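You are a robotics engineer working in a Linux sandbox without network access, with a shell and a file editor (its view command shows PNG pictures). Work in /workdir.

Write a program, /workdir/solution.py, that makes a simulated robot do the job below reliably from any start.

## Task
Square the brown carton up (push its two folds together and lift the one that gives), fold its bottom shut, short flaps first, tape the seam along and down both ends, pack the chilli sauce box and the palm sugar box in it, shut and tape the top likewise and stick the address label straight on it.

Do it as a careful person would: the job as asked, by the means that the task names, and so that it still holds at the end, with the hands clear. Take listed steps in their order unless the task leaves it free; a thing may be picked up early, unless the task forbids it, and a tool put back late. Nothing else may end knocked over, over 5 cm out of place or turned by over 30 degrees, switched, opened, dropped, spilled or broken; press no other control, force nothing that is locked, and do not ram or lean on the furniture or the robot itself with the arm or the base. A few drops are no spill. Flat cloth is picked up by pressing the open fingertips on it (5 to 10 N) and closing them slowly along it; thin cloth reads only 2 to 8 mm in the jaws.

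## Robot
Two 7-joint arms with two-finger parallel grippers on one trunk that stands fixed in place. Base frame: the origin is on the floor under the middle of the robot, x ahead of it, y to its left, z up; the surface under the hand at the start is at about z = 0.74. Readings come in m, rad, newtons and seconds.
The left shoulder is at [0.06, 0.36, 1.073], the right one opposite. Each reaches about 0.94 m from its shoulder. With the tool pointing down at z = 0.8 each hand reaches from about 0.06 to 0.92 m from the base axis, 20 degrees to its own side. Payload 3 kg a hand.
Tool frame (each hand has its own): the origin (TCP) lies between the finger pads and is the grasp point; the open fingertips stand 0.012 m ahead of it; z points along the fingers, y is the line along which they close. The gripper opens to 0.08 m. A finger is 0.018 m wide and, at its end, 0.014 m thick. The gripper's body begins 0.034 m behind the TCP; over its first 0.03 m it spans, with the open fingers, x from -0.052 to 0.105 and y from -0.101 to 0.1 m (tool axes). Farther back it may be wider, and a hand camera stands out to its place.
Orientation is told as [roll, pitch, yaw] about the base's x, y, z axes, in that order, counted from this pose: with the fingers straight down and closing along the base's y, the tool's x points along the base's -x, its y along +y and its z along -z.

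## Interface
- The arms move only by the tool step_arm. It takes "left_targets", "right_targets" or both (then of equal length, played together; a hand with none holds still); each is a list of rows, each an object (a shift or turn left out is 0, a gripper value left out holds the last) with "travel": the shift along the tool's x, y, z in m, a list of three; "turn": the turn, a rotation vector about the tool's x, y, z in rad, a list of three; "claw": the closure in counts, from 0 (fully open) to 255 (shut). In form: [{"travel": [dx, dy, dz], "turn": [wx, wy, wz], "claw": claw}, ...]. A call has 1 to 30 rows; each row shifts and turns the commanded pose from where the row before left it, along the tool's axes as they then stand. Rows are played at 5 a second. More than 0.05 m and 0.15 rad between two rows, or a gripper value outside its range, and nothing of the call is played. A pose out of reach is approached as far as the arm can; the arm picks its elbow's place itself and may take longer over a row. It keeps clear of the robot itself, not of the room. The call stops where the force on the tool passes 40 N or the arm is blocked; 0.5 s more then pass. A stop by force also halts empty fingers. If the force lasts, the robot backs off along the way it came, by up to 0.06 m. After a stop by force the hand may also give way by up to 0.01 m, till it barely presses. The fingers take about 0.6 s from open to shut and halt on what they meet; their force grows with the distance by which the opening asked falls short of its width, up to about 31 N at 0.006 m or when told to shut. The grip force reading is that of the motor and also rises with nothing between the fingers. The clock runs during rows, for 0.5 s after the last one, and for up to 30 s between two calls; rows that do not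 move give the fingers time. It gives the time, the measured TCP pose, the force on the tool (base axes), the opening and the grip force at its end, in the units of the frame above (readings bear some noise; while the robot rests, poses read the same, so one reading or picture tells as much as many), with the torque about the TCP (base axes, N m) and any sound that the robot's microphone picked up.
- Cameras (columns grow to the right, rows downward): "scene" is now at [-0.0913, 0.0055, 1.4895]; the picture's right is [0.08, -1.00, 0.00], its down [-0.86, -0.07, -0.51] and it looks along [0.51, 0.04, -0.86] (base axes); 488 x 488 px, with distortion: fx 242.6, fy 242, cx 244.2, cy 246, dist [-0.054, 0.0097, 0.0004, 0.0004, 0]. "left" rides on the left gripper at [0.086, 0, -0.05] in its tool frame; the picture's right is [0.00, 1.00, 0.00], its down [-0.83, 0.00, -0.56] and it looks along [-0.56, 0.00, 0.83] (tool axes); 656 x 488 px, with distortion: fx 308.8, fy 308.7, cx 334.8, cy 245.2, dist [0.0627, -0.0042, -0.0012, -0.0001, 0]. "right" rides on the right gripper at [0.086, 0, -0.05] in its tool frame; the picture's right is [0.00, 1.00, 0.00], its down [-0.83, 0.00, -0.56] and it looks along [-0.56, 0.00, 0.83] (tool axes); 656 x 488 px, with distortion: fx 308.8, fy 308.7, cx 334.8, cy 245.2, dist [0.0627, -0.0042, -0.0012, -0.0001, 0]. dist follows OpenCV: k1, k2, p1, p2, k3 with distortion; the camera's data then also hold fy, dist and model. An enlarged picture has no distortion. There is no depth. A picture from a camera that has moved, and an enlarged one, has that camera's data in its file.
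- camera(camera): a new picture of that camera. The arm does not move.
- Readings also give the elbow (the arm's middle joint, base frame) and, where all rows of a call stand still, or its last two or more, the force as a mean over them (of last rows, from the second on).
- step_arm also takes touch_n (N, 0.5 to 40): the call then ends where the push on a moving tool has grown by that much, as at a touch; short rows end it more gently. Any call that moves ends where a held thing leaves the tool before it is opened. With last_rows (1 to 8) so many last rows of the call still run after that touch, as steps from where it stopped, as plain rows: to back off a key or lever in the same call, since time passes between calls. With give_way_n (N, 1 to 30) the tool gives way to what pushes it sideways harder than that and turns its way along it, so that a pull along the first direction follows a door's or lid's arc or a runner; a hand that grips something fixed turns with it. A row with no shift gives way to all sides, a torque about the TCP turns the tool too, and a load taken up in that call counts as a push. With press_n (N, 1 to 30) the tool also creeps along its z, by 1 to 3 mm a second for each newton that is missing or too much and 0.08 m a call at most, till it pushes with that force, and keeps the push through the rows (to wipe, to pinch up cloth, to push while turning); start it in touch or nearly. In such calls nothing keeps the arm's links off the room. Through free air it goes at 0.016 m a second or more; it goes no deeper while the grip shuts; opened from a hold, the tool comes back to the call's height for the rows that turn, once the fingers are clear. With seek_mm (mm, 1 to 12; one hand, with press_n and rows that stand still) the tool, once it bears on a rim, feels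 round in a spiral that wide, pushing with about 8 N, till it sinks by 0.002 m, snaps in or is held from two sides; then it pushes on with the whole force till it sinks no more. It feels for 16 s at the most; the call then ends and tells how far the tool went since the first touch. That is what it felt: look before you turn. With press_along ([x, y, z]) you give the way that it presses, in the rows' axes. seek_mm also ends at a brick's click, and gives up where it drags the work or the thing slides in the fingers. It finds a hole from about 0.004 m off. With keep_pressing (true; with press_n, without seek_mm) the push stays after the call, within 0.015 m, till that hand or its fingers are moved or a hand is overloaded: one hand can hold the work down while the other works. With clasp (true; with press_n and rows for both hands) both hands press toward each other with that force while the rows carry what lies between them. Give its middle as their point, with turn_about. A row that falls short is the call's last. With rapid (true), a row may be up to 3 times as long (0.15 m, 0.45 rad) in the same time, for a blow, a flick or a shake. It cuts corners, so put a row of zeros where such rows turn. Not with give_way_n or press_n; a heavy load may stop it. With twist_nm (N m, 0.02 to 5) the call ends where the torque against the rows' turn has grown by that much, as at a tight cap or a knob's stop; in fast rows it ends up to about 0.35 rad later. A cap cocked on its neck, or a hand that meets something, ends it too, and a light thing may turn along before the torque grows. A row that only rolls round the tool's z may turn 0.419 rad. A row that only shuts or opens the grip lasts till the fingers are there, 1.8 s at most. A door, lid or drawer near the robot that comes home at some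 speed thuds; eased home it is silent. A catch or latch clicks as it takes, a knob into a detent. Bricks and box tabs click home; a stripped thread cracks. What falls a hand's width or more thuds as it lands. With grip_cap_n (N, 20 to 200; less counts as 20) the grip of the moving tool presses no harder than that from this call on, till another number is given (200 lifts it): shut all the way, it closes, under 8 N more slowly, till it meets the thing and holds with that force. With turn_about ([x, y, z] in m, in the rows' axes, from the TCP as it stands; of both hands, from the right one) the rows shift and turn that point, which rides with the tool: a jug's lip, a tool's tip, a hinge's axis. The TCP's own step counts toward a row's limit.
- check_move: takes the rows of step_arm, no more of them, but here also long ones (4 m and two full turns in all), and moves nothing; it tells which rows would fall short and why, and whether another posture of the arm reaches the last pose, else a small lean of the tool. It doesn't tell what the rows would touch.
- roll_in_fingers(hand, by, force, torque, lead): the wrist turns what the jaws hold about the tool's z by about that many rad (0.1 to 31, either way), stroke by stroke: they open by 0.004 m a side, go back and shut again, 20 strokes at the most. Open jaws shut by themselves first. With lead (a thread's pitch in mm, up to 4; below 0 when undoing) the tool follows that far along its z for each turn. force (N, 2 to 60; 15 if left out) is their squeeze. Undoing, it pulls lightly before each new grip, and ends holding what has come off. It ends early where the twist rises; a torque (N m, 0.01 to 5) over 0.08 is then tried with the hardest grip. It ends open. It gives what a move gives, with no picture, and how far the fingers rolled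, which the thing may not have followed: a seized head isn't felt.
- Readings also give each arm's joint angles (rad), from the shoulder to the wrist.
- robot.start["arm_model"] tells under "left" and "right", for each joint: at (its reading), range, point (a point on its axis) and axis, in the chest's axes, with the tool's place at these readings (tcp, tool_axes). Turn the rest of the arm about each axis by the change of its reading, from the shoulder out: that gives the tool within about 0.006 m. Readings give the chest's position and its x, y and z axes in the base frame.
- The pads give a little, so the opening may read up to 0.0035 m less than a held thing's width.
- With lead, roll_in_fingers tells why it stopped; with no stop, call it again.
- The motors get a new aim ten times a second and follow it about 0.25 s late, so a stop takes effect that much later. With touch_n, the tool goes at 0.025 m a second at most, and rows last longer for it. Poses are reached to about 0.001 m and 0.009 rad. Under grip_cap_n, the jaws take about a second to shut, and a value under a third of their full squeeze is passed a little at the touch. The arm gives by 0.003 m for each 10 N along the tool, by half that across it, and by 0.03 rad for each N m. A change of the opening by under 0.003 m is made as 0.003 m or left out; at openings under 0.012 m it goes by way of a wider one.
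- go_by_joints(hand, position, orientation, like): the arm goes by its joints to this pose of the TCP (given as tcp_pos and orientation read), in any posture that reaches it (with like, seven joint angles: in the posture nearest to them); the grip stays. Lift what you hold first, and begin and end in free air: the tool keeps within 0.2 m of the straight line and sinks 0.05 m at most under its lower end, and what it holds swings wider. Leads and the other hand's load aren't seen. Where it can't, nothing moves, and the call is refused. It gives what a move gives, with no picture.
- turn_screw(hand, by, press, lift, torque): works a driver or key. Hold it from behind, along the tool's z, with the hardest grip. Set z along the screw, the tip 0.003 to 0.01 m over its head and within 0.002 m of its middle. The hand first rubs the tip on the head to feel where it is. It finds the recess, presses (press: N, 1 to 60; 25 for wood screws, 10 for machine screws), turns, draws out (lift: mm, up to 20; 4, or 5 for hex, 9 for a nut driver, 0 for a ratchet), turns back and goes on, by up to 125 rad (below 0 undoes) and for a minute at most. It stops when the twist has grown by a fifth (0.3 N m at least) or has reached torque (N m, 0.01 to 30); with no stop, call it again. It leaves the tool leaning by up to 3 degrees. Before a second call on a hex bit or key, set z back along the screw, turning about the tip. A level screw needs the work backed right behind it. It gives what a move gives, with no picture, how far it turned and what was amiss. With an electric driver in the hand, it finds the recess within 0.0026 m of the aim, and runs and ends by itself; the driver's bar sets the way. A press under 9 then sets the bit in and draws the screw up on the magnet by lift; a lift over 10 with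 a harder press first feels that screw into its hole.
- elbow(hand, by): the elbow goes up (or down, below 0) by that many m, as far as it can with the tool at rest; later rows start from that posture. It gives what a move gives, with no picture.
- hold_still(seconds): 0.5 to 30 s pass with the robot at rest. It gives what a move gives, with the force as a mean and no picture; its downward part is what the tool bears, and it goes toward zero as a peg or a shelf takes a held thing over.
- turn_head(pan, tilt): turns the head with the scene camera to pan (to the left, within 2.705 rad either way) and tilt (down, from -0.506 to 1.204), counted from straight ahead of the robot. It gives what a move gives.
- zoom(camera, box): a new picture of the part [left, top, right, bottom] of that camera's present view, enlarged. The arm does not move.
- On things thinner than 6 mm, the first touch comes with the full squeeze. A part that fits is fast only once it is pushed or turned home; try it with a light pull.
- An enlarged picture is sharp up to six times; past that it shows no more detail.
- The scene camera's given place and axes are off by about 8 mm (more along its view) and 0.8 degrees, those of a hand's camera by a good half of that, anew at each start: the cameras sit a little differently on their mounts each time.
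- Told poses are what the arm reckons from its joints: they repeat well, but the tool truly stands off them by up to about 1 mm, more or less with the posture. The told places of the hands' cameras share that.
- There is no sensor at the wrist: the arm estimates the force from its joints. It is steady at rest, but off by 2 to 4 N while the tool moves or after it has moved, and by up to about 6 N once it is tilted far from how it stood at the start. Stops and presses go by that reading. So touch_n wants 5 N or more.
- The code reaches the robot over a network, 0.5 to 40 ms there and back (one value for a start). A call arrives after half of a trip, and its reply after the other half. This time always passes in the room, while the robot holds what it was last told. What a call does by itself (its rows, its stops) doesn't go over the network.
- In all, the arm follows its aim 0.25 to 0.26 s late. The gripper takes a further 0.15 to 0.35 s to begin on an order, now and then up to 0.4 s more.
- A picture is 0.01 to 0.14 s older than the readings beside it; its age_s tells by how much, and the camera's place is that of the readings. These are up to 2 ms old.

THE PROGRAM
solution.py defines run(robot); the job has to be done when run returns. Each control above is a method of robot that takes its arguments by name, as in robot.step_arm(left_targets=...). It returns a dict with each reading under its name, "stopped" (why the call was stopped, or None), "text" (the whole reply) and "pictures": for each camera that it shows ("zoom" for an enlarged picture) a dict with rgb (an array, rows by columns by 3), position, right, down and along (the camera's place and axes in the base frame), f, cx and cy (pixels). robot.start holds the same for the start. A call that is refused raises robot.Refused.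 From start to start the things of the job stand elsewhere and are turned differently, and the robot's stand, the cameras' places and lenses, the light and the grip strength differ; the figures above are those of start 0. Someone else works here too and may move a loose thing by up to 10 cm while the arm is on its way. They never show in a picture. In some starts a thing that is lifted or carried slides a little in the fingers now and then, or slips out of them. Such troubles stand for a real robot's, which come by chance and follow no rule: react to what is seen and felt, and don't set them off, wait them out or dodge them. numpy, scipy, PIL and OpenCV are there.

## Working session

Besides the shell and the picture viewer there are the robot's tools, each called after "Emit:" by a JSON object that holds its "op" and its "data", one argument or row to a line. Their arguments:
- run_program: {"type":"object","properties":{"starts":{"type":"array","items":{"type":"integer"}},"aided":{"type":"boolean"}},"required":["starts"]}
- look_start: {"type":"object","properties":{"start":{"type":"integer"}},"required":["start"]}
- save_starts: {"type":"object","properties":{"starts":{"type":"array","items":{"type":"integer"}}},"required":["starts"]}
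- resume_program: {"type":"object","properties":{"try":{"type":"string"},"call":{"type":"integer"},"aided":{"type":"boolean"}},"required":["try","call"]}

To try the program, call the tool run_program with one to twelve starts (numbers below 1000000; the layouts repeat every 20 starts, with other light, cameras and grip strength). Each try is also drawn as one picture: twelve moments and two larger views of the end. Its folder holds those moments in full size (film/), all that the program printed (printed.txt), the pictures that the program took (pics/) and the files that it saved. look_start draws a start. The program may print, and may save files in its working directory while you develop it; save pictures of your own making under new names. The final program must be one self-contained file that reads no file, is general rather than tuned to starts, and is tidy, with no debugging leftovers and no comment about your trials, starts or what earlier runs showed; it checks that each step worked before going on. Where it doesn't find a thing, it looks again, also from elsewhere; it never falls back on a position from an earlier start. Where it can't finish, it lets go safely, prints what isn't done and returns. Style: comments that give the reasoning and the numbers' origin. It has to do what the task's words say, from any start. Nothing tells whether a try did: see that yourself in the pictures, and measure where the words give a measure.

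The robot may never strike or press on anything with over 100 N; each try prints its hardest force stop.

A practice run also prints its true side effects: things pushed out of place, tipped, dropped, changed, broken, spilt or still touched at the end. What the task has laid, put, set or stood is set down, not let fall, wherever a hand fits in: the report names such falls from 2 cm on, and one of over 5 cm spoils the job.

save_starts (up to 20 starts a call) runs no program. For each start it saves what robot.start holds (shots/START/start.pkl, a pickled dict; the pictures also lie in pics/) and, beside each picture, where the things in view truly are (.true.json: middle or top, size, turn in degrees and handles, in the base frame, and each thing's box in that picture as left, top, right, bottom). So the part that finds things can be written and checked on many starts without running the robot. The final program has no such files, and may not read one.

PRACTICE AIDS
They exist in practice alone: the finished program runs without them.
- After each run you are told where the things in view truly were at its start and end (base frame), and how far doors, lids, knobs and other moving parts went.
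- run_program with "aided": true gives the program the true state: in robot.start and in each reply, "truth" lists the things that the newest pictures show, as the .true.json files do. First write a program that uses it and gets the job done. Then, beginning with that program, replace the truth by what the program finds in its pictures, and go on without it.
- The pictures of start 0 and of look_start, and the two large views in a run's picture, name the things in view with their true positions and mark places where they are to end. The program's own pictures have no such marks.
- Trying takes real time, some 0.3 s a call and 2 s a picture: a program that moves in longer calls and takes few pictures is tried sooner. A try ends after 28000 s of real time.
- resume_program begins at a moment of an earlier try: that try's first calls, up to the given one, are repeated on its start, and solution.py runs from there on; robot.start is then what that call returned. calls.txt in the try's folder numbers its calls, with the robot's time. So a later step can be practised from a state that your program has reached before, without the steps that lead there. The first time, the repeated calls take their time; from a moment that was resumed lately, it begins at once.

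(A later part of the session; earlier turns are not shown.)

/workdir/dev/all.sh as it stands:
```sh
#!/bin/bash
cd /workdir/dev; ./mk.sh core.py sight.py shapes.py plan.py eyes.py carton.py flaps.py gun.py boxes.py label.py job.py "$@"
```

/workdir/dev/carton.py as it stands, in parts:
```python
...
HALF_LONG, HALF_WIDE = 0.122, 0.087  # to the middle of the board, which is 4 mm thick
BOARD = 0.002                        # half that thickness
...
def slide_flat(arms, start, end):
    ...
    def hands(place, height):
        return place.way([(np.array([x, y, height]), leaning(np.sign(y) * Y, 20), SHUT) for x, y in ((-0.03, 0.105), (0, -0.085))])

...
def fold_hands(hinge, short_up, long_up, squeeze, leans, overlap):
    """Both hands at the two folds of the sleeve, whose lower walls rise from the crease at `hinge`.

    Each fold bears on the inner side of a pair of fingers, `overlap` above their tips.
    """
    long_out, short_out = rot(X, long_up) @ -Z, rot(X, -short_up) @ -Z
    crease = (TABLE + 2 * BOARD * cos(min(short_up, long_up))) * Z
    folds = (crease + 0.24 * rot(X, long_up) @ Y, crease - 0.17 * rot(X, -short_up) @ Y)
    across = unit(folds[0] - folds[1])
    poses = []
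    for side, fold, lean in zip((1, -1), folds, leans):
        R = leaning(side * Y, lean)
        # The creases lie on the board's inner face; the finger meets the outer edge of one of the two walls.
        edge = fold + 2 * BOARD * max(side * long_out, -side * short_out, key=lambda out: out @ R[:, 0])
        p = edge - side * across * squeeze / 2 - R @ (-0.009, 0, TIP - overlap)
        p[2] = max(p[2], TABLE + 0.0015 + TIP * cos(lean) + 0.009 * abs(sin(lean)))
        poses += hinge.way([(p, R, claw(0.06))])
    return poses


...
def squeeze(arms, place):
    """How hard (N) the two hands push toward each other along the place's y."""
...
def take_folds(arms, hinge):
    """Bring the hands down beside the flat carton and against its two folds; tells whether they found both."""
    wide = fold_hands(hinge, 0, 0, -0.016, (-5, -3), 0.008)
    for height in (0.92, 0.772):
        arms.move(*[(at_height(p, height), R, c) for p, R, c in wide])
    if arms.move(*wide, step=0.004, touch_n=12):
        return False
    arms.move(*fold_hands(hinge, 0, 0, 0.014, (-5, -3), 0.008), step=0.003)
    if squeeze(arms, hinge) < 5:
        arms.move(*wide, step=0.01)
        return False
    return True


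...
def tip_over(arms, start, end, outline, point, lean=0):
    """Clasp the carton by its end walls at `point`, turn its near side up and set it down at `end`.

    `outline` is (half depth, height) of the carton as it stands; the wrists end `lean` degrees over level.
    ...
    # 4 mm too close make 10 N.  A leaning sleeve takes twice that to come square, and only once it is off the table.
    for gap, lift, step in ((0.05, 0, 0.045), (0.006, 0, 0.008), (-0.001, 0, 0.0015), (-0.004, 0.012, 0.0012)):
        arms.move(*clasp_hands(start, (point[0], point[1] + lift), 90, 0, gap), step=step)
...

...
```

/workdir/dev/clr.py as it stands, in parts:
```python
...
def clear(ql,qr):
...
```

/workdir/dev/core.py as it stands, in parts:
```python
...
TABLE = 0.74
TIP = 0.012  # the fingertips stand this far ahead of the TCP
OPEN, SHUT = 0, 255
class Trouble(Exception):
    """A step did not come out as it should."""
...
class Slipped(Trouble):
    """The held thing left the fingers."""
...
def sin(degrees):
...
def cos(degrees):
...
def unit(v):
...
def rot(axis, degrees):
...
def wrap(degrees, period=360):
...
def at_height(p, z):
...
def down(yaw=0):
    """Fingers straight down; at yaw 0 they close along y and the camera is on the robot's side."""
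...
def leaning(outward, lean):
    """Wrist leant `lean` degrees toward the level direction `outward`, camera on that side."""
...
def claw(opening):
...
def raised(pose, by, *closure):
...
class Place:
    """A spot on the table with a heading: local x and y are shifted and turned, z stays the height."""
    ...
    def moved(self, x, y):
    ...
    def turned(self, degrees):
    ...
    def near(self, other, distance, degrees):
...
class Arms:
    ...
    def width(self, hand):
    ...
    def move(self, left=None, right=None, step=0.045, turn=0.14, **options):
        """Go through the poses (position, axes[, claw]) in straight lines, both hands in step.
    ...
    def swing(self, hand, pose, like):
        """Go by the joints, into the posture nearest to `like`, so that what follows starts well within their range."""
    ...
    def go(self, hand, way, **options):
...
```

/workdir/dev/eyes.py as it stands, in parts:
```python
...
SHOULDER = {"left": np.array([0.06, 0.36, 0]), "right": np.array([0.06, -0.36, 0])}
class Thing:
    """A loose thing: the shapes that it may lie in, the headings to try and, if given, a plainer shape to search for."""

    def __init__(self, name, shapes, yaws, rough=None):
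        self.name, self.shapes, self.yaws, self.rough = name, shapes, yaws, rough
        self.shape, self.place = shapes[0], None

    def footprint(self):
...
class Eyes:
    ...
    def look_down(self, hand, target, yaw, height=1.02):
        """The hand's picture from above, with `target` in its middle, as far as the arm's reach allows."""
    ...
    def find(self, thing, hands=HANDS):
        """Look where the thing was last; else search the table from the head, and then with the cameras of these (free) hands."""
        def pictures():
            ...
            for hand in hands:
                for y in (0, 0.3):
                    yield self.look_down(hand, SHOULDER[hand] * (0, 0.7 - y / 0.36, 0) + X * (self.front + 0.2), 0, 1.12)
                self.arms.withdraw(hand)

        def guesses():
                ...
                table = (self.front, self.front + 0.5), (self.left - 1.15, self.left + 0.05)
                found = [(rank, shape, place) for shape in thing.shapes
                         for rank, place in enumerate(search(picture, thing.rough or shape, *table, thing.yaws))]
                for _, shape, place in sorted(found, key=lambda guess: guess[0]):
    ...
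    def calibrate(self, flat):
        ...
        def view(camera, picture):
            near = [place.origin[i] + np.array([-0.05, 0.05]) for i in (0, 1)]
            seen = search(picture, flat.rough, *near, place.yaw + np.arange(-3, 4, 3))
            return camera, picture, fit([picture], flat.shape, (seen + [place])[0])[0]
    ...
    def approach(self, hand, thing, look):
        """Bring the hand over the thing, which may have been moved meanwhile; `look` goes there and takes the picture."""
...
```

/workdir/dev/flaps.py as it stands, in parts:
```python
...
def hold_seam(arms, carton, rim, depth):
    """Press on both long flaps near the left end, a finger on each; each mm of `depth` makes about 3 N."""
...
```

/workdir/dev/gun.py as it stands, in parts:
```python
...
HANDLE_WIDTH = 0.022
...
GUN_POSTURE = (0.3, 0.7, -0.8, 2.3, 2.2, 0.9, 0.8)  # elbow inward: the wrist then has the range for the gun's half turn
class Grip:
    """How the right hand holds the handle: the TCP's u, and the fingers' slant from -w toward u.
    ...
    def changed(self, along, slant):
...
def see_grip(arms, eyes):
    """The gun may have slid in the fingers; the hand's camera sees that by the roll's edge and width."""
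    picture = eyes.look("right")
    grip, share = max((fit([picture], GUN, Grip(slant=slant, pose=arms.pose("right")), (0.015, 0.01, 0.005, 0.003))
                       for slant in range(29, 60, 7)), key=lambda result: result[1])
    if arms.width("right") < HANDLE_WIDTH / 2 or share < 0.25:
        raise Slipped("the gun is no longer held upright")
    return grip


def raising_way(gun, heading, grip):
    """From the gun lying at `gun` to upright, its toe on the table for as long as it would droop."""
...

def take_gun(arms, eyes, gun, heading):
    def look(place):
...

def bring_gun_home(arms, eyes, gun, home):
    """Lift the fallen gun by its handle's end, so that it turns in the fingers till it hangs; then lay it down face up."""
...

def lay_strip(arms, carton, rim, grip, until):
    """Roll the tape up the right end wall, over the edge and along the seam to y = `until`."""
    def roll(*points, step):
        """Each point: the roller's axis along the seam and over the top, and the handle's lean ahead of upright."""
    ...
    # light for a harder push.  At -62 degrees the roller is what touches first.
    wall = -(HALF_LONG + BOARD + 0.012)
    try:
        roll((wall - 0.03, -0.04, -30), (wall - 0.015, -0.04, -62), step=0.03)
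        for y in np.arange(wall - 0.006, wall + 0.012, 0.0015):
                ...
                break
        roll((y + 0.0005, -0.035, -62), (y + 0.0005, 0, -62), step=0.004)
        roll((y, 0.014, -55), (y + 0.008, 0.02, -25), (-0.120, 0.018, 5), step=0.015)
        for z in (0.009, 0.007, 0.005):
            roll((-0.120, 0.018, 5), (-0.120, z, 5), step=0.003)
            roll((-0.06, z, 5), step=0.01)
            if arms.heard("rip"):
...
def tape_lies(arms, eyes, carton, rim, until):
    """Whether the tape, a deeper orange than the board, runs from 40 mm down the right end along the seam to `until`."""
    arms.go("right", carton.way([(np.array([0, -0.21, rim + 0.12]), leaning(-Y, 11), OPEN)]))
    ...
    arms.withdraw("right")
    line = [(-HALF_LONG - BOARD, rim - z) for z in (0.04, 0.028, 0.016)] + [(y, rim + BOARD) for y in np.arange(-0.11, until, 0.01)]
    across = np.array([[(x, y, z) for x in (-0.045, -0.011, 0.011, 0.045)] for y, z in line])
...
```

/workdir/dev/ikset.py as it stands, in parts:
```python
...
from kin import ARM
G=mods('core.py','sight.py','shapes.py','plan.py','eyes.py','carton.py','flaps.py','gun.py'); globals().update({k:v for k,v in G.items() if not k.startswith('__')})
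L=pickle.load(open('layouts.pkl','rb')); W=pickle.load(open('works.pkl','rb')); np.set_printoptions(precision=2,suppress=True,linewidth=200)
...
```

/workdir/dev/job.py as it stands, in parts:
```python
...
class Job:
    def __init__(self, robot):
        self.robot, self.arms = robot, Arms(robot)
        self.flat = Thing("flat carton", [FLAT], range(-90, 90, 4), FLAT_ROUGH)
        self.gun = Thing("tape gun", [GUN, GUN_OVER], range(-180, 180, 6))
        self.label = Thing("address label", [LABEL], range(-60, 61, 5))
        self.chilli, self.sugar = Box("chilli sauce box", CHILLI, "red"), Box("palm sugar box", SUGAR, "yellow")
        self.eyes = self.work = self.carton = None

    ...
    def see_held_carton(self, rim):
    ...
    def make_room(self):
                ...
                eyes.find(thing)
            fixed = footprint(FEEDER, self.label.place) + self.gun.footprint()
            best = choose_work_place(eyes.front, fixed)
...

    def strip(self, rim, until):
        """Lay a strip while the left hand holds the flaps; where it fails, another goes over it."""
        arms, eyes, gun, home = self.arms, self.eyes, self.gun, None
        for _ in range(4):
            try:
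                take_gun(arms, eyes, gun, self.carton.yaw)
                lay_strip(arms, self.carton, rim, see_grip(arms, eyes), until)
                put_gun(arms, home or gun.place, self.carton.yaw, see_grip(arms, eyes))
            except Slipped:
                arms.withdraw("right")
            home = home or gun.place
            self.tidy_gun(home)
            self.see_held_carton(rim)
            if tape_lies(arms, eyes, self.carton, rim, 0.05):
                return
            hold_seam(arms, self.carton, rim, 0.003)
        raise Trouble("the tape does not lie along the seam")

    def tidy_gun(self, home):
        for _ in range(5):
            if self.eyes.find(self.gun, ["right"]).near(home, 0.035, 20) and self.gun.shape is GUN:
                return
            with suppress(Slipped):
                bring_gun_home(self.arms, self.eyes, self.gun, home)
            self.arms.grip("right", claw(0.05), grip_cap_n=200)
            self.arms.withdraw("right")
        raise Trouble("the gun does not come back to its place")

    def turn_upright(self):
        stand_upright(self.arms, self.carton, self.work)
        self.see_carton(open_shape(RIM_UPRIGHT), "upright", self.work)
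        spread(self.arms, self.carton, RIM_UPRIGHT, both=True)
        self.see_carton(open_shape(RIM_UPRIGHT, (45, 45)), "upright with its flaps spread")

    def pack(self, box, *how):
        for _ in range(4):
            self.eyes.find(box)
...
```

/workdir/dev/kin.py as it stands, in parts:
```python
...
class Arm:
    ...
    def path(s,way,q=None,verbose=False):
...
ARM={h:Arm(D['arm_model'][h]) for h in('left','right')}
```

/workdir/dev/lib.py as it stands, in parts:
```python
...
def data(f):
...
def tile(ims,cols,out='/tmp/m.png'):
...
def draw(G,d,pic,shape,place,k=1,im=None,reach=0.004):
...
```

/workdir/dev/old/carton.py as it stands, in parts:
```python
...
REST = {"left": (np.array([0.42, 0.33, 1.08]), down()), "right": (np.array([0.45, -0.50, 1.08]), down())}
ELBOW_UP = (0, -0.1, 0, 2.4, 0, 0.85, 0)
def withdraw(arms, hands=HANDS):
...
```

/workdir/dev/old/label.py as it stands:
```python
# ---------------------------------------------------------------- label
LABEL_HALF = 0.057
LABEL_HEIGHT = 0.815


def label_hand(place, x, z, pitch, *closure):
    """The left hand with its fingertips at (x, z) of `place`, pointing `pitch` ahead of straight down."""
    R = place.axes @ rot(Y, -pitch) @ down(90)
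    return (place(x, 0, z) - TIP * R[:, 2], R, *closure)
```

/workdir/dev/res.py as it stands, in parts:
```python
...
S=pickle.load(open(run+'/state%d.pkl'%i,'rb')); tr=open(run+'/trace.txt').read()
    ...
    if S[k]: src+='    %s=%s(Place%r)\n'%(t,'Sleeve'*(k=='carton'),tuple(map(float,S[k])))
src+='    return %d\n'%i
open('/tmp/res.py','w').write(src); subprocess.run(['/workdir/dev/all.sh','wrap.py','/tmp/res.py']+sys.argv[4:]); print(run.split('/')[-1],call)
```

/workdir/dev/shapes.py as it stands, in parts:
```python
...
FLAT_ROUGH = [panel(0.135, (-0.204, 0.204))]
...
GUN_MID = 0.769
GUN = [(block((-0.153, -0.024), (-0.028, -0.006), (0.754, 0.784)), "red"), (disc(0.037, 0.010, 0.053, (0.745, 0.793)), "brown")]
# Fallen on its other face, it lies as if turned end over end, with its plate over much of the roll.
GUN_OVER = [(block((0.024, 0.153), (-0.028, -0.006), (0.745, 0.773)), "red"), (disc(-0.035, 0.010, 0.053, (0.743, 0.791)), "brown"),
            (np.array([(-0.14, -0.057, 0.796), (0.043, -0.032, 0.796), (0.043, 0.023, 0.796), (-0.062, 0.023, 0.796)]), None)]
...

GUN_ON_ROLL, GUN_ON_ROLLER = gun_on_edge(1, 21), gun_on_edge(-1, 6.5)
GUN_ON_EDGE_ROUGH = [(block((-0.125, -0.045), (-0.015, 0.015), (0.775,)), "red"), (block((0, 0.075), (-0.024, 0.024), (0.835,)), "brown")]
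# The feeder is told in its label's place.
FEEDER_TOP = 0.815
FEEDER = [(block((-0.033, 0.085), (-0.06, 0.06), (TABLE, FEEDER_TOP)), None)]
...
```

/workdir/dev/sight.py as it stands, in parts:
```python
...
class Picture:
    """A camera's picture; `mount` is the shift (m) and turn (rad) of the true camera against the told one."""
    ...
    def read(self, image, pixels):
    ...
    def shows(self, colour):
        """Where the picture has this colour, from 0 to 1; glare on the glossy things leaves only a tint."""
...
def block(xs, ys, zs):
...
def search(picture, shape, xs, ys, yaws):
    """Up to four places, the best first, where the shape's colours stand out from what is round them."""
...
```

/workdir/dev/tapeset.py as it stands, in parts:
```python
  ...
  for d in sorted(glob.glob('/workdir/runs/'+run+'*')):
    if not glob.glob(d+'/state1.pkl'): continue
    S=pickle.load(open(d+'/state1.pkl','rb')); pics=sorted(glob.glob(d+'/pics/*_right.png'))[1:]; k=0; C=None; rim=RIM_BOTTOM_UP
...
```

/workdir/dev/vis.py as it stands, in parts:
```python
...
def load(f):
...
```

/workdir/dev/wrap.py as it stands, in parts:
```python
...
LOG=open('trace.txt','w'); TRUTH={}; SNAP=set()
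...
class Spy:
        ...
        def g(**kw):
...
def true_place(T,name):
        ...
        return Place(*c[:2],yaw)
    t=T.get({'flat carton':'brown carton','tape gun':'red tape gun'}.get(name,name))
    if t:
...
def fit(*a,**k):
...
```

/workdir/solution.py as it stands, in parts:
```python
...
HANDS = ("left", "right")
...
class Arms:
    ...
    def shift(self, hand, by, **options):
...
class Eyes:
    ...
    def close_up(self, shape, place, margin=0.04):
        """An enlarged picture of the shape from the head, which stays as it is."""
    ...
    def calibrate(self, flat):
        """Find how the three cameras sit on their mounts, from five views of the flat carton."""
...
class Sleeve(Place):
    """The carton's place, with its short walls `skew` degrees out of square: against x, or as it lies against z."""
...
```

View /tmp/m.png

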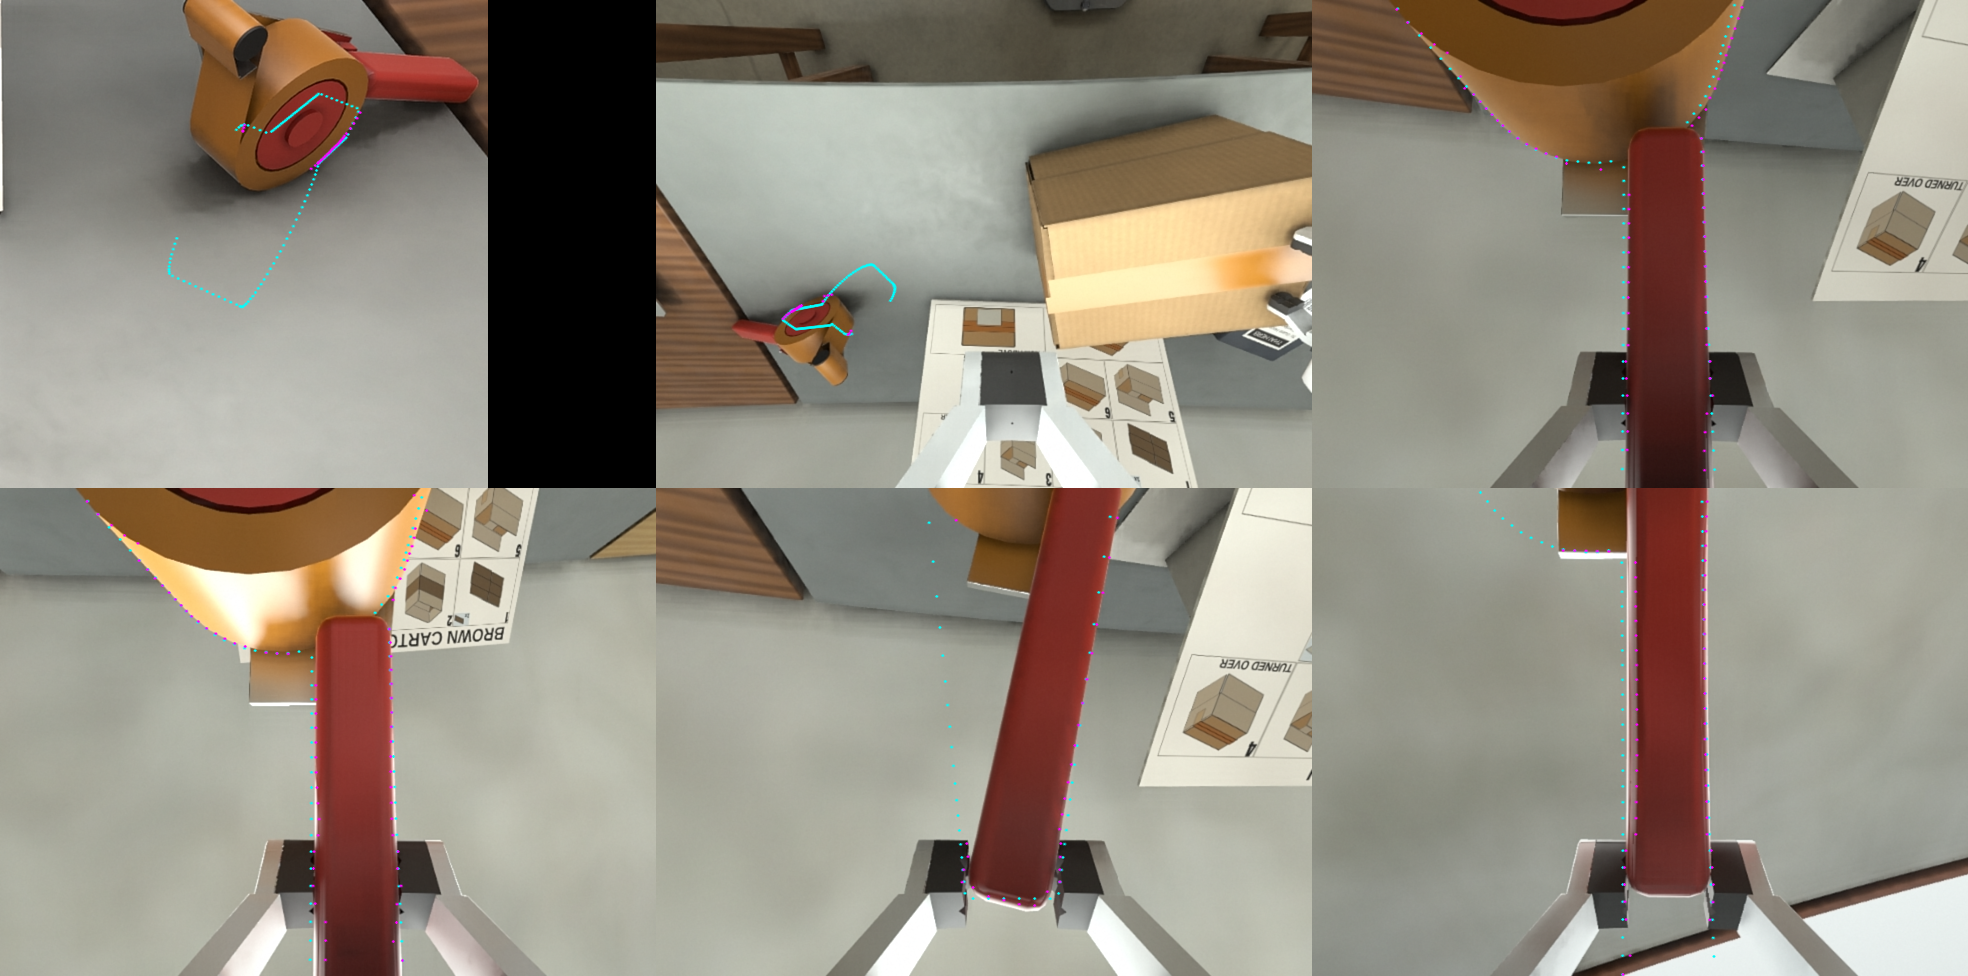

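```bash
cd /workdir/dev; cp gun.py job.py eyes.py carton.py old/ 2>/dev/null; python3 - <<'E'
def sub(f,a,b):
    s=open(f).read(); assert s.count(a)==1,(f,a,s.count(a)); open(f,'w').write(s.replace(a,b))
s=open('gun.py').read()
i,j=s.index('def bring_gun_home'),s.index('def lay_strip')
s=s[:i]+'''WRIST_RANGE = (-100, 175)  # the headings that the right hand reaches as it points down


def push_gun_over(arms, place, side):
    """Tip the gun from its edge onto its plate, with a fingertip high on the roll's face."""
    R = down(np.clip(wrap(place.yaw - 37) + 37, *WRIST_RANGE))
    arms.go("right", [(place(0.015, 0.06 * side, z), R, SHUT) for z in (1.0, 0.87)])
    for y, step in ((0.06, 0.01), (-0.025, 0.006)):
        arms.go("right", (place(0.015, y * side, 0.84), R), step=step)


def grip_handle(arms, place, spot, force):
    """Take the handle of the gun that lies at `place` from above, at `spot`; gives the gun's and the hand's heading."""
    heading = wrap(place.yaw - 80) + 80
    yaw = heading if heading < WRIST_RANGE[1] else heading - 180
    pose = (place(spot), down(yaw))
    arms.go("right", [raised(pose, 0.22, claw(0.05)), raised(pose, 0.035)])
    if arms.go("right", pose, step=0.005, touch_n=12) or abs(arms.grip("right", SHUT, grip_cap_n=force) - HANDLE_WIDTH) > 0.003:
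        raise Slipped("the gun's handle does not come between the fingers")
    return heading, yaw


def move_gun(arms, place, home):
    """Carry the gun home just over the table, held next to its roll; it is turned well before the leaflet."""
    spot = np.array([-0.04, -0.017, GUN_MID + 0.005])
    heading, yaw = grip_handle(arms, place, spot, 200)
    turn = max(home.yaw - heading, WRIST_RANGE[0] - yaw)
    before = home.origin - 0.05 * X * (abs(turn) > 30)
    way = [(place.origin, 0), *((before, turn * share) for share in np.linspace(0, 1, 5)), (home.origin, turn)]
    way = [(Place(*p[:2], heading + turned)(spot), down(yaw + turned)) for p, turned in way]
    arms.go("right", [raised(pose, 0.012) for pose in way], step=0.03)
    arms.go("right", way[-1], step=0.004)


def turn_gun_over(arms, place, home):
    """Lift the gun by its handle's end, so that it turns in the fingers till it hangs; then lay it down face up."""
    end, length = 0.133, 0.287  # from its middle to a grip that lets the handle's end pass the palm; from there to the toe
    heading, yaw = grip_handle(arms, place, (end, -0.017, TABLE + 0.023), 20)
    arms.go("right", [(place(end + length * (1 - cos(pitch)) * -1, -0.017, TABLE + length * sin(pitch) + 0.023 * cos(pitch)), down(yaw))
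                      for pitch in range(10, 70, 10)], step=0.02)
    last_yaw = home.yaw if yaw == heading else WRIST_RANGE[1]
    laid = home if yaw == heading else home.turned(-5 - home.yaw)
    spot, high = laid.moved(-0.03, -0.017), TABLE + length + 0.03
    arms.go("right", [(at_height(arms.aim["right"][0], high), down(yaw)), (spot(0, 0, high), down((yaw + last_yaw) / 2)),
                      (spot(0, 0, high), down(last_yaw))], step=0.03)
    # At the lightest grip, friction holds the gun up to 35 degrees off plumb, so rocking the hand leaves the toe ahead.
    # The hand then draws back as the gun tips, so that the toe trails.
    way = [(spot(0, 0, high), rot(spot.axes @ Y, tilt) @ down(last_yaw)) for tilt in (35, -35)]
    for pitch in (65, 55, 45, 30, 15):
        way.append((spot(0.11 - length * cos(pitch), 0, TABLE + length * sin(pitch) + 0.034 * cos(pitch)),
                    rot(spot.axes @ Y, 7.5 - pitch / 2) @ down(last_yaw)))
    arms.go("right", way + [(laid(-end, -0.017, GUN_MID + z), down(last_yaw)) for z in (0.03, 0.005)], step=0.02)


def right_gun(arms, eyes, gun, home):
    """Do the next thing that it takes to get the fallen gun home and face up."""
    place = eyes.approach("right", gun, lambda place: eyes.look_down("right", place.origin, 0, 1.03))
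    if gun.shape is GUN:
        move_gun(arms, place, home)
    elif gun.shape is GUN_OVER:
        turn_gun_over(arms, place, home)
    else:
        push_gun_over(arms, place, 1 if gun.shape is GUN_ON_ROLL else -1)


'''.replace('end + length * (1 - cos(pitch)) * -1','end - length * (1 - cos(pitch))')+s[j:]
open('gun.py','w').write(s)
sub('gun.py','''    """The gun may have slid in the fingers; the hand's camera sees that by the roll's edge and width."""
    picture = eyes.look("right")
    grip, share = max((fit([picture], GUN, Grip(slant=slant, pose=arms.pose("right")), (0.015, 0.01, 0.005, 0.003))
                       for slant in range(29, 60, 7)), key=lambda result: result[1])
    if arms.width("right") < HANDLE_WIDTH / 2 or share < 0.25:
        raise Slipped("the gun is no longer held upright")
    return grip
''','''    """The gun may have slid in the fingers; the hand's camera sees that by the roll's edge and width."""
    if arms.width("right") < HANDLE_WIDTH / 2:
        raise Slipped("the gun slipped")
    picture = eyes.look("right")
    grip, share = max((fit([picture], GUN, Grip(along, slant, arms.pose("right")), (0.015, 0.01, 0.005, 0.003))
                       for along in (-0.095, -0.12) for slant in range(29, 60, 7)), key=lambda result: result[1])
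    # Once the roll has slid out of the picture, the fingers are near the handle's end.
    return grip if share > 0.5 and grip.along > -0.125 and abs(grip.slant - 43) < 20 else Grip(-0.145)
''')
sub('gun.py','''        roll((y + 0.0005, -0.035, -62), (y + 0.0005, 0, -62), step=0.004)
        roll((y, 0.014, -55), (y + 0.008, 0.02, -25), (-0.120, 0.018, 5), step=0.015)
        for z in (0.009, 0.007, 0.005):
            roll((-0.120, 0.018, 5), (-0.120, z, 5), step=0.003)
''','''        roll((y + 0.001, -0.039, -62), (y + 0.001, 0, -62), step=0.004)
        roll((y, 0.014, -55), (y + 0.008, 0.02, -25), (landing, 0.018, 5), step=0.015)
        for z in (0.009, 0.007, 0.005):
            roll((landing, 0.018, 5), (landing, z, 5), step=0.003)
''')
sub('gun.py','''    wall = -(HALF_LONG + BOARD + 0.012)
''','''    wall = -(HALF_LONG + BOARD + 0.012)
    landing = -0.112  # the tape pulls the roller back by up to 8 mm, and it would catch on the flaps' edge
''')
sub('gun.py','runs from 40 mm down the right end','runs from down the right end')
sub('gun.py','for z in (0.04, 0.028, 0.016)]','for z in (0.028, 0.02, 0.012)]')
# job
s=open('job.py').read()
i,j=s.index('    def strip('),s.index('    def turn_upright')
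s=s[:i]+'''    def strip(self, rim, until):
        """Lay a strip while the left hand holds the flaps; where it fails, another goes over it."""
        arms, eyes = self.arms, self.eyes
        for _ in range(8):
            with suppress(Slipped):
                self.fetch_gun()
                grip = see_grip(arms, eyes)
                if grip.along > -0.115:  # else it has slid too far, and is taken afresh
                    lay_strip(arms, self.carton, rim, grip, until)
                    grip = see_grip(arms, eyes)
                put_gun(arms, self.gun_home, self.carton.yaw, grip)
            self.tidy_gun()
            self.see_held_carton(rim)
            if tape_lies(arms, eyes, self.carton, rim, 0.105):
                return
            hold_seam(arms, self.carton, rim, 0.003)
        raise Trouble("the tape does not lie along the seam")

    def fetch_gun(self):
        left_at = self.gun.place
        grip_gun(self.arms, self.eyes, self.gun)
        if not self.gun.place.near(left_at, 0.02, 10):  # someone has put it elsewhere, and there it shall stay
            self.gun_home = self.gun.place
        self.arms.go("right", raising_way(self.gun.place, self.carton.yaw, Grip())[1:], step=0.03)

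    def tidy_gun(self):
        for _ in range(8):
            self.arms.grip("right", claw(0.06), grip_cap_n=200)
            self.arms.withdraw("right")
            if self.eyes.find(self.gun, ["right"]).near(self.gun_home, 0.02, 10) and self.gun.shape is GUN:
                return
            with suppress(Slipped, Blocked):
                right_gun(self.arms, self.eyes, self.gun, self.gun_home)
        raise Trouble("the gun does not come back to its place")

'''+s[j:]
s=s.replace('self.eyes = self.work = self.carton = None','self.eyes = self.work = self.carton = self.gun_home = None')
s=s.replace("[GUN, GUN_OVER], range(-180, 180, 6))","[GUN, GUN_OVER, GUN_ON_ROLL, GUN_ON_ROLLER], range(-180, 180, 6),\n                         [GUN, GUN_OVER, ON_ROLL_ROUGH, ON_ROLLER_ROUGH])")
s=s.replace("range(-90, 90, 4), FLAT_ROUGH)","range(-90, 90, 4), [FLAT_ROUGH])")
s=s.replace('''            fixed = footprint(FEEDER''','''            self.gun_home = self.gun.place
            fixed = footprint(FEEDER''')
open('job.py','w').write(s)
s=open('gun.py').read()
i,j=s.index('def take_gun'),s.index('WRIST_RANGE = ')
s=s[:i]+'''def grip_gun(arms, eyes, gun):
    def hand(place):
        return Grip().hand(np.zeros(3), place(0, 0, GUN_MID), place.axes)

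    def look(place):
        arms.swing("right", raised(hand(place), 0.25), GUN_POSTURE)
        arms.go("right", raised(hand(place), 0.14, claw(0.06)))
        return eyes.look("right")

    for _ in range(3):
        pose = hand(eyes.approach("right", gun, look))
        arms.go("right", raised(pose, 0.035))
        if not arms.go("right", pose, step=0.005, touch_n=12) and abs(arms.grip("right", SHUT) - HANDLE_WIDTH) < 0.003:
            return
        arms.grip("right", OPEN)
        arms.withdraw("right")
        eyes.find(gun, ["right"])
    raise Trouble("the gun's handle does not come between the fingers")


def put_gun(arms, home, heading, grip):
    arms.go("right", raising_way(home, heading, grip)[::-1], step=0.03)


'''+s[j:]
open('gun.py','w').write(s)
# eyes
sub('eyes.py','''the headings to try and, if given, a plainer shape to search for."""

    def __init__(self, name, shapes, yaws, rough=None):
        self.name, self.shapes, self.yaws, self.rough = name, shapes, yaws, rough
''','''the headings to try and, if given, plainer shapes to search for."""

    def __init__(self, name, shapes, yaws, roughs=None):
        self.name, self.shapes, self.yaws, self.roughs = name, shapes, yaws, roughs or shapes
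''')
sub('eyes.py','search(picture, flat.rough,','search(picture, FLAT_ROUGH,')
sub('eyes.py','''                for y in (0, 0.3):
                    yield self.look_down(hand, SHOULDER[hand] * (0, 0.7 - y / 0.36, 0) + X * (self.front + 0.2), 0, 1.12)
''','''                for y in (0.25, -0.05) if hand == "left" else (-0.6, -0.3):
                    yield self.look_down(hand, (self.front + 0.2, y), 0, 1.12)
''')
sub('eyes.py','''for shape in thing.shapes
                         for rank, place in enumerate(search(picture, thing.rough or shape, *table, thing.yaws))]''','''for shape, rough in zip(thing.shapes, thing.roughs)
                         for rank, place in enumerate(search(picture, rough, *table, thing.yaws))]''')
s=open('shapes.py').read()
i,j=s.index('GUN_ON_EDGE_ROUGH'),s.index('# The feeder is told')
s=s[:i]+'''# To search for, level cuts through them: two of the handle and one under the roll's top.
ON_ROLL_ROUGH, ON_ROLLER_ROUGH = (
    [(block(xs, (-0.015, 0.015), (z,)), "red") for xs, z in zip(((-0.147, -0.088), (-0.088, -0.028)), heights)]
    + [(block((0.005, 0.075), (-0.024, 0.024), (0.835,)), "brown")] for heights in ((0.762, 0.785), (0.755, 0.762)))
'''+s[j:]
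open('shapes.py','w').write(s)
# carton
sub('carton.py','''[(np.array([x, y, height]), leaning(np.sign(y) * Y, 20), SHUT) for x, y in ((-0.03, 0.105), (0, -0.085))]''',
 '''[(np.array([-0.045, 0.105, height]), leaning(unit(Y - X), 20), SHUT),
                          (np.array([0, -0.085, height]), leaning(-Y, 20), SHUT)]''')
sub('carton.py','TABLE + 0.0015 + TIP','TABLE + 0.0025 + TIP')
sub('carton.py','''    arms.move(*fold_hands(hinge, 0, 0, 0.014, (-5, -3), 0.008), step=0.003)
    if squeeze(arms, hinge) < 5:
        arms.move(*wide, step=0.01)
        return False
    return True
''','''    with suppress(Blocked):
        arms.move(*fold_hands(hinge, 0, 0, 0.014, (-5, -3), 0.008), step=0.003)
        if squeeze(arms, hinge) > 5:
            return True
    arms.move(*[raised(pose, 0.003) for pose in wide], step=0.01)
    return False
''')
sub('carton.py','''((0.05, 0, 0.045), (0.006, 0, 0.008),''','''((0.05, 0.05, 0.045), (0.03, 0, 0.02), (0.006, 0, 0.008),''')
s=open('res.py').read().replace("src+='    return","src+='    job.gun_home=job.gun.place\\n'\nsrc+='    return"); open('res.py','w').write(s)
E
cat > /tmp/t2.py <<'E'
import sys; sys.path.insert(0,'/workdir/dev')
from ikset import *
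d='/workdir/runs/090_start200/'; S=pickle.load(open(d+'state1.pkl','rb')); ims=[]
D=data(d+'pics/289_scene.png'); P=Picture(D,S['mounts']['scene'])
for r in(ON_ROLL_ROUGH,ON_ROLLER_ROUGH): print(search(P,r,(.3,.8),(-.75,.5),range(-180,180,6)))
for f,cam in(('288_zoom','scene'),('299_right','right')):
  D=data(d+'pics/%s.png'%f); P=Picture(D,S['mounts'][cam])
  for n in('GUN','GUN_OVER','GUN_ON_ROLL','GUN_ON_ROLLER'):
    p,s=fit([P],G[n],Place(.698,-.61,105)); print(f,n,p,round(s,2))
    if n=='GUN_ON_ROLL': ims.append(draw(G,D,P,G[n],p))
tile(ims,2)
A=ARM['left']
for i in range(20):
    f=Place(*L[i]['flat']); out=[]
    for dx in(0,0.07):
      p,R=f.changed(dx,-dx,0).way([(np.array([-0.045,0.105,0.76]),leaning(unit(Y-X),20))])[0]
      w,m,o=A.path([REST['left'],(at_height(p,.92),R),(p,R)],np.array(ELBOW_UP,float)); out.append('%.3f/%.2f/q%d'%(w,m.min(),m.argmin()+1))
    print(i,*out,end='; ')
E
rm -f /tmp/m.png; python3 /tmp/t2.py
```

```text
[(0.6320, -0.5340, 132.0 deg), (0.7680, -0.7220, -60.0 deg), (0.5360, 0.3500, -144.0 deg), (0.6720, 0.4100, 144.0 deg)]
[(0.6520, -0.5380, 126.0 deg), (0.7520, -0.6780, -54.0 deg), (0.6840, 0.4260, 144.0 deg), (0.5560, 0.3620, -144.0 deg)]
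288_zoom GUN (0.7076, -0.6167, 92.7 deg) 0.22
288_zoom GUN_OVER (0.7029, -0.6223, 99.1 deg) 0.09
288_zoom GUN_ON_ROLL (0.6951, -0.6131, 104.5 deg) 0.76
288_zoom GUN_ON_ROLLER (0.6941, -0.6109, 112.8 deg) 0.37
299_right GUN (0.7086, -0.6227, 88.2 deg) 0.25
299_right GUN_OVER (0.6987, -0.6126, 98.9 deg) 0.07
299_right GUN_ON_ROLL (0.6922, -0.6145, 102.9 deg) 0.64
299_right GUN_ON_ROLLER (0.6881, -0.6051, 109.2 deg) 0.35
0 0.000/0.16/q4 0.000/0.29/q7; 1 0.000/0.37/q4 0.000/0.42/q4; 2 0.000/0.40/q4 0.000/0.42/q4; 3 0.000/0.41/q4 0.000/0.42/q4; 4 0.000/0.41/q4 0.000/0.42/q4; 5 0.000/0.40/q4 0.000/0.42/q4; 6 0.000/0.42/q4 0.050/0.14/q2; 7 0.000/0.36/q4 0.000/0.41/q4; 8 0.000/0.38/q4 0.000/0.42/q4; 9 0.000/0.40/q4 0.000/0.42/q4; 10 0.000/0.42/q4 0.000/0.42/q4; 11 0.000/0.38/q4 0.000/0.42/q4; 12 0.000/0.35/q4 0.000/0.40/q4; 13 0.000/0.41/q4 0.000/0.42/q4; 14 0.000/0.42/q4 0.000/0.42/q4; 15 0.000/0.40/q4 0.000/0.42/q4; 16 0.000/0.37/q4 0.000/0.41/q4; 17 0.000/0.40/q4 0.000/0.42/q4; 18 0.000/0.42/q4 0.000/0.42/q4; 19 0.000/0.38/q4 0.000/0.41/q4; 
```

View /tmp/m.png

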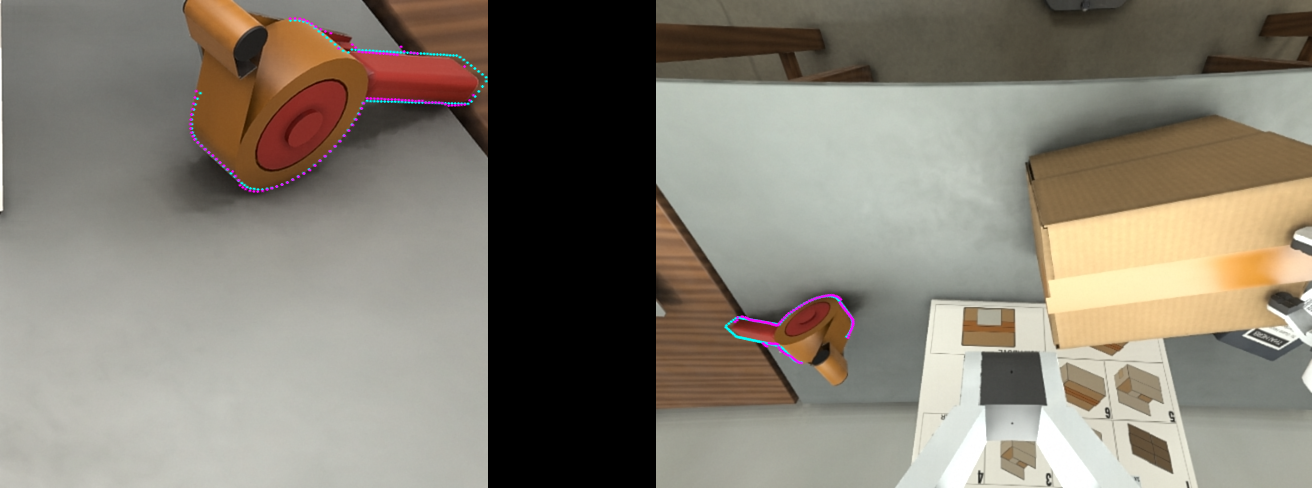

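```bash
cd /workdir/dev; cat > /tmp/t3.py <<'E'
import sys; sys.path.insert(0,'/workdir/dev')
from ikset import *
d='/workdir/runs/090_start200/'; S=pickle.load(open(d+'state1.pkl','rb')); ims=[]
for f in('289_scene','288_zoom'):
  D=data(d+'pics/%s.png'%f); P=Picture(D,S['mounts']['scene'])
  m=np.uint8(np.dstack([P.shows('red'),P.shows('brown'),P.shows('brown')*0])*255)
  for im in(D['rgb'],m): ims.append(cv2.resize(im[150:250,310:410] if 'scene' in f else im,(450,450),interpolation=0))
tile(ims,4)
E
rm -f /tmp/m.png; python3 /tmp/t3.py
```

```text
(no output)
```

View /tmp/m.png

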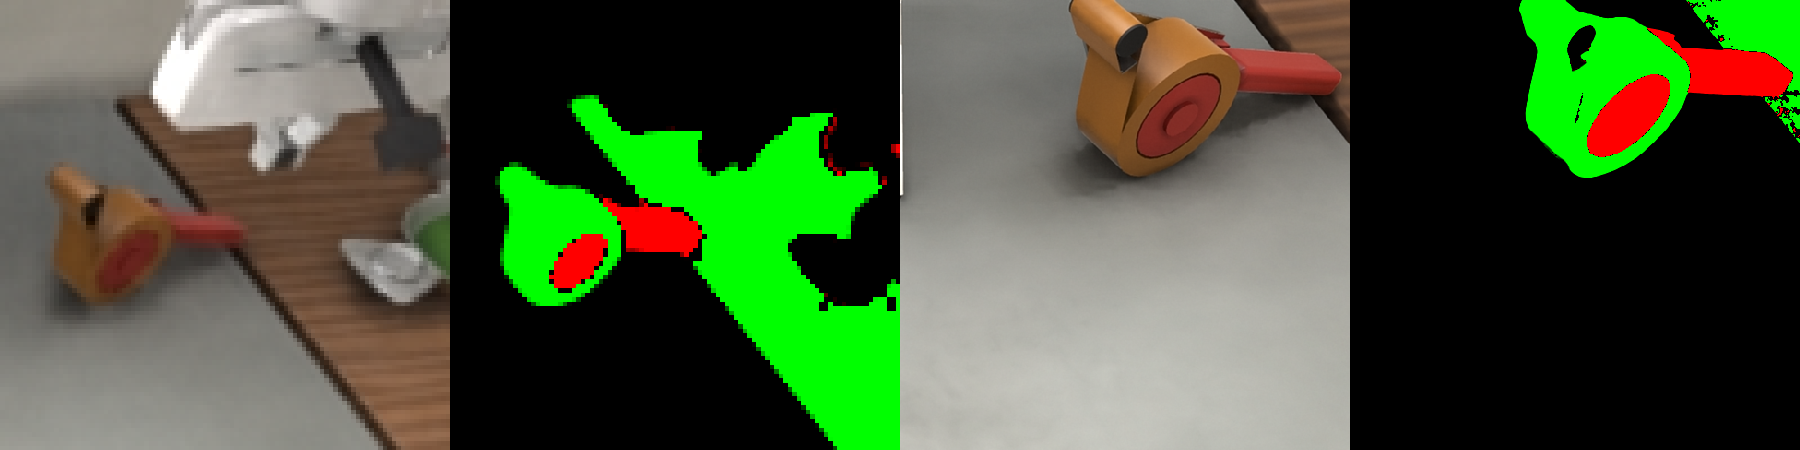

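```bash
cd /workdir/dev; cat > xdrop.py <<'E'
LAST=0
def true_gun(T):
    t=T.get('red tape gun')
    if not t: return None,None
    h=np.array(t['handles'][0]); tilt=t.get('tilt',0)
    sh=GUN if tilt<45 else GUN_OVER if tilt>135 else GUN_ON_ROLL if h[2]>0.764 else GUN_ON_ROLLER
    d=np.array(t['centre'])-h; yaw=t['yaw']+(180 if d[0]*cos(t['yaw'])+d[1]*sin(t['yaw'])<0 else 0)+(180 if sh is GUN_OVER else 0)
    return sh,Place(*t['centre'][:2],wrap(yaw))
NAMES={id(globals()[n]):n for n in('GUN','GUN_OVER','GUN_ON_ROLL','GUN_ON_ROLLER')}
def extra(job,spy):
    a=job.arms; a.withdraw(); job.eyes=e=Eyes(spy,a); e.calibrate(job.flat); g=job.gun; job.gun_home=e.find(g); job.carton=Sleeve(Place(.5,-.08,15))
    pickle.dump(dict(mounts=e.mounts,edges=(e.front,e.left)),open('state1.pkl','wb'))
    _find=Eyes.find; seq=[]
    def find(s,t,hands=HANDS):
        s.look('scene'); sh,P=true_gun(spy.T)
        if sh is None: raise Trouble('gone')
        print('# gunpic',spy.n,NAMES[id(sh)],*P.origin[:2],P.yaw,spy.T['red tape gun'],file=LOG,flush=True)
        if USE_TRUTH:
            t.shape=sh; t.place,share=fit([s.close_up(sh,P)],sh,P); seq.append('%s(%.2f,%.2f,%.0f)%.2f'%(NAMES[id(sh)][4:],*P.origin[:2],P.yaw,share)); return t.place
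        r=_find(s,t,hands); seq.append('%s(%.2f,%.2f,%.0f)'%(NAMES[id(sh)][4:],*P.origin[:2],P.yaw)+('' if t.shape is sh and r.near(P,0.02,8) else 'WRONG %s %s'%(NAMES[id(t.shape)],r))); return r
    Eyes.find=find
    rng=np.random.default_rng(int(abs(job.gun_home.origin[0])*1e6))
    for k in range(N):
        stage=[12,11,10,9,12,8,13,10,11,9][k%10]; seq.clear()
        try:
            with suppress(Slipped):
                grip_gun(a,e,g); way=raising_way(g.place,15,Grip()); a.go('right',way[1:stage+1],step=0.03)
                if stage==13: a.shift('right',np.array([rng.uniform(-.05,0),rng.uniform(0,.1),0.05]))
            job.tidy_gun()
        finally: print(stage,*seq)
USE_TRUTH=True; N=8
E
./all.sh wrap.py xdrop.py; python3 -c "import ast;ast.parse(open('/workdir/solution.py').read())"
```

```text
1617 /workdir/solution.py
```

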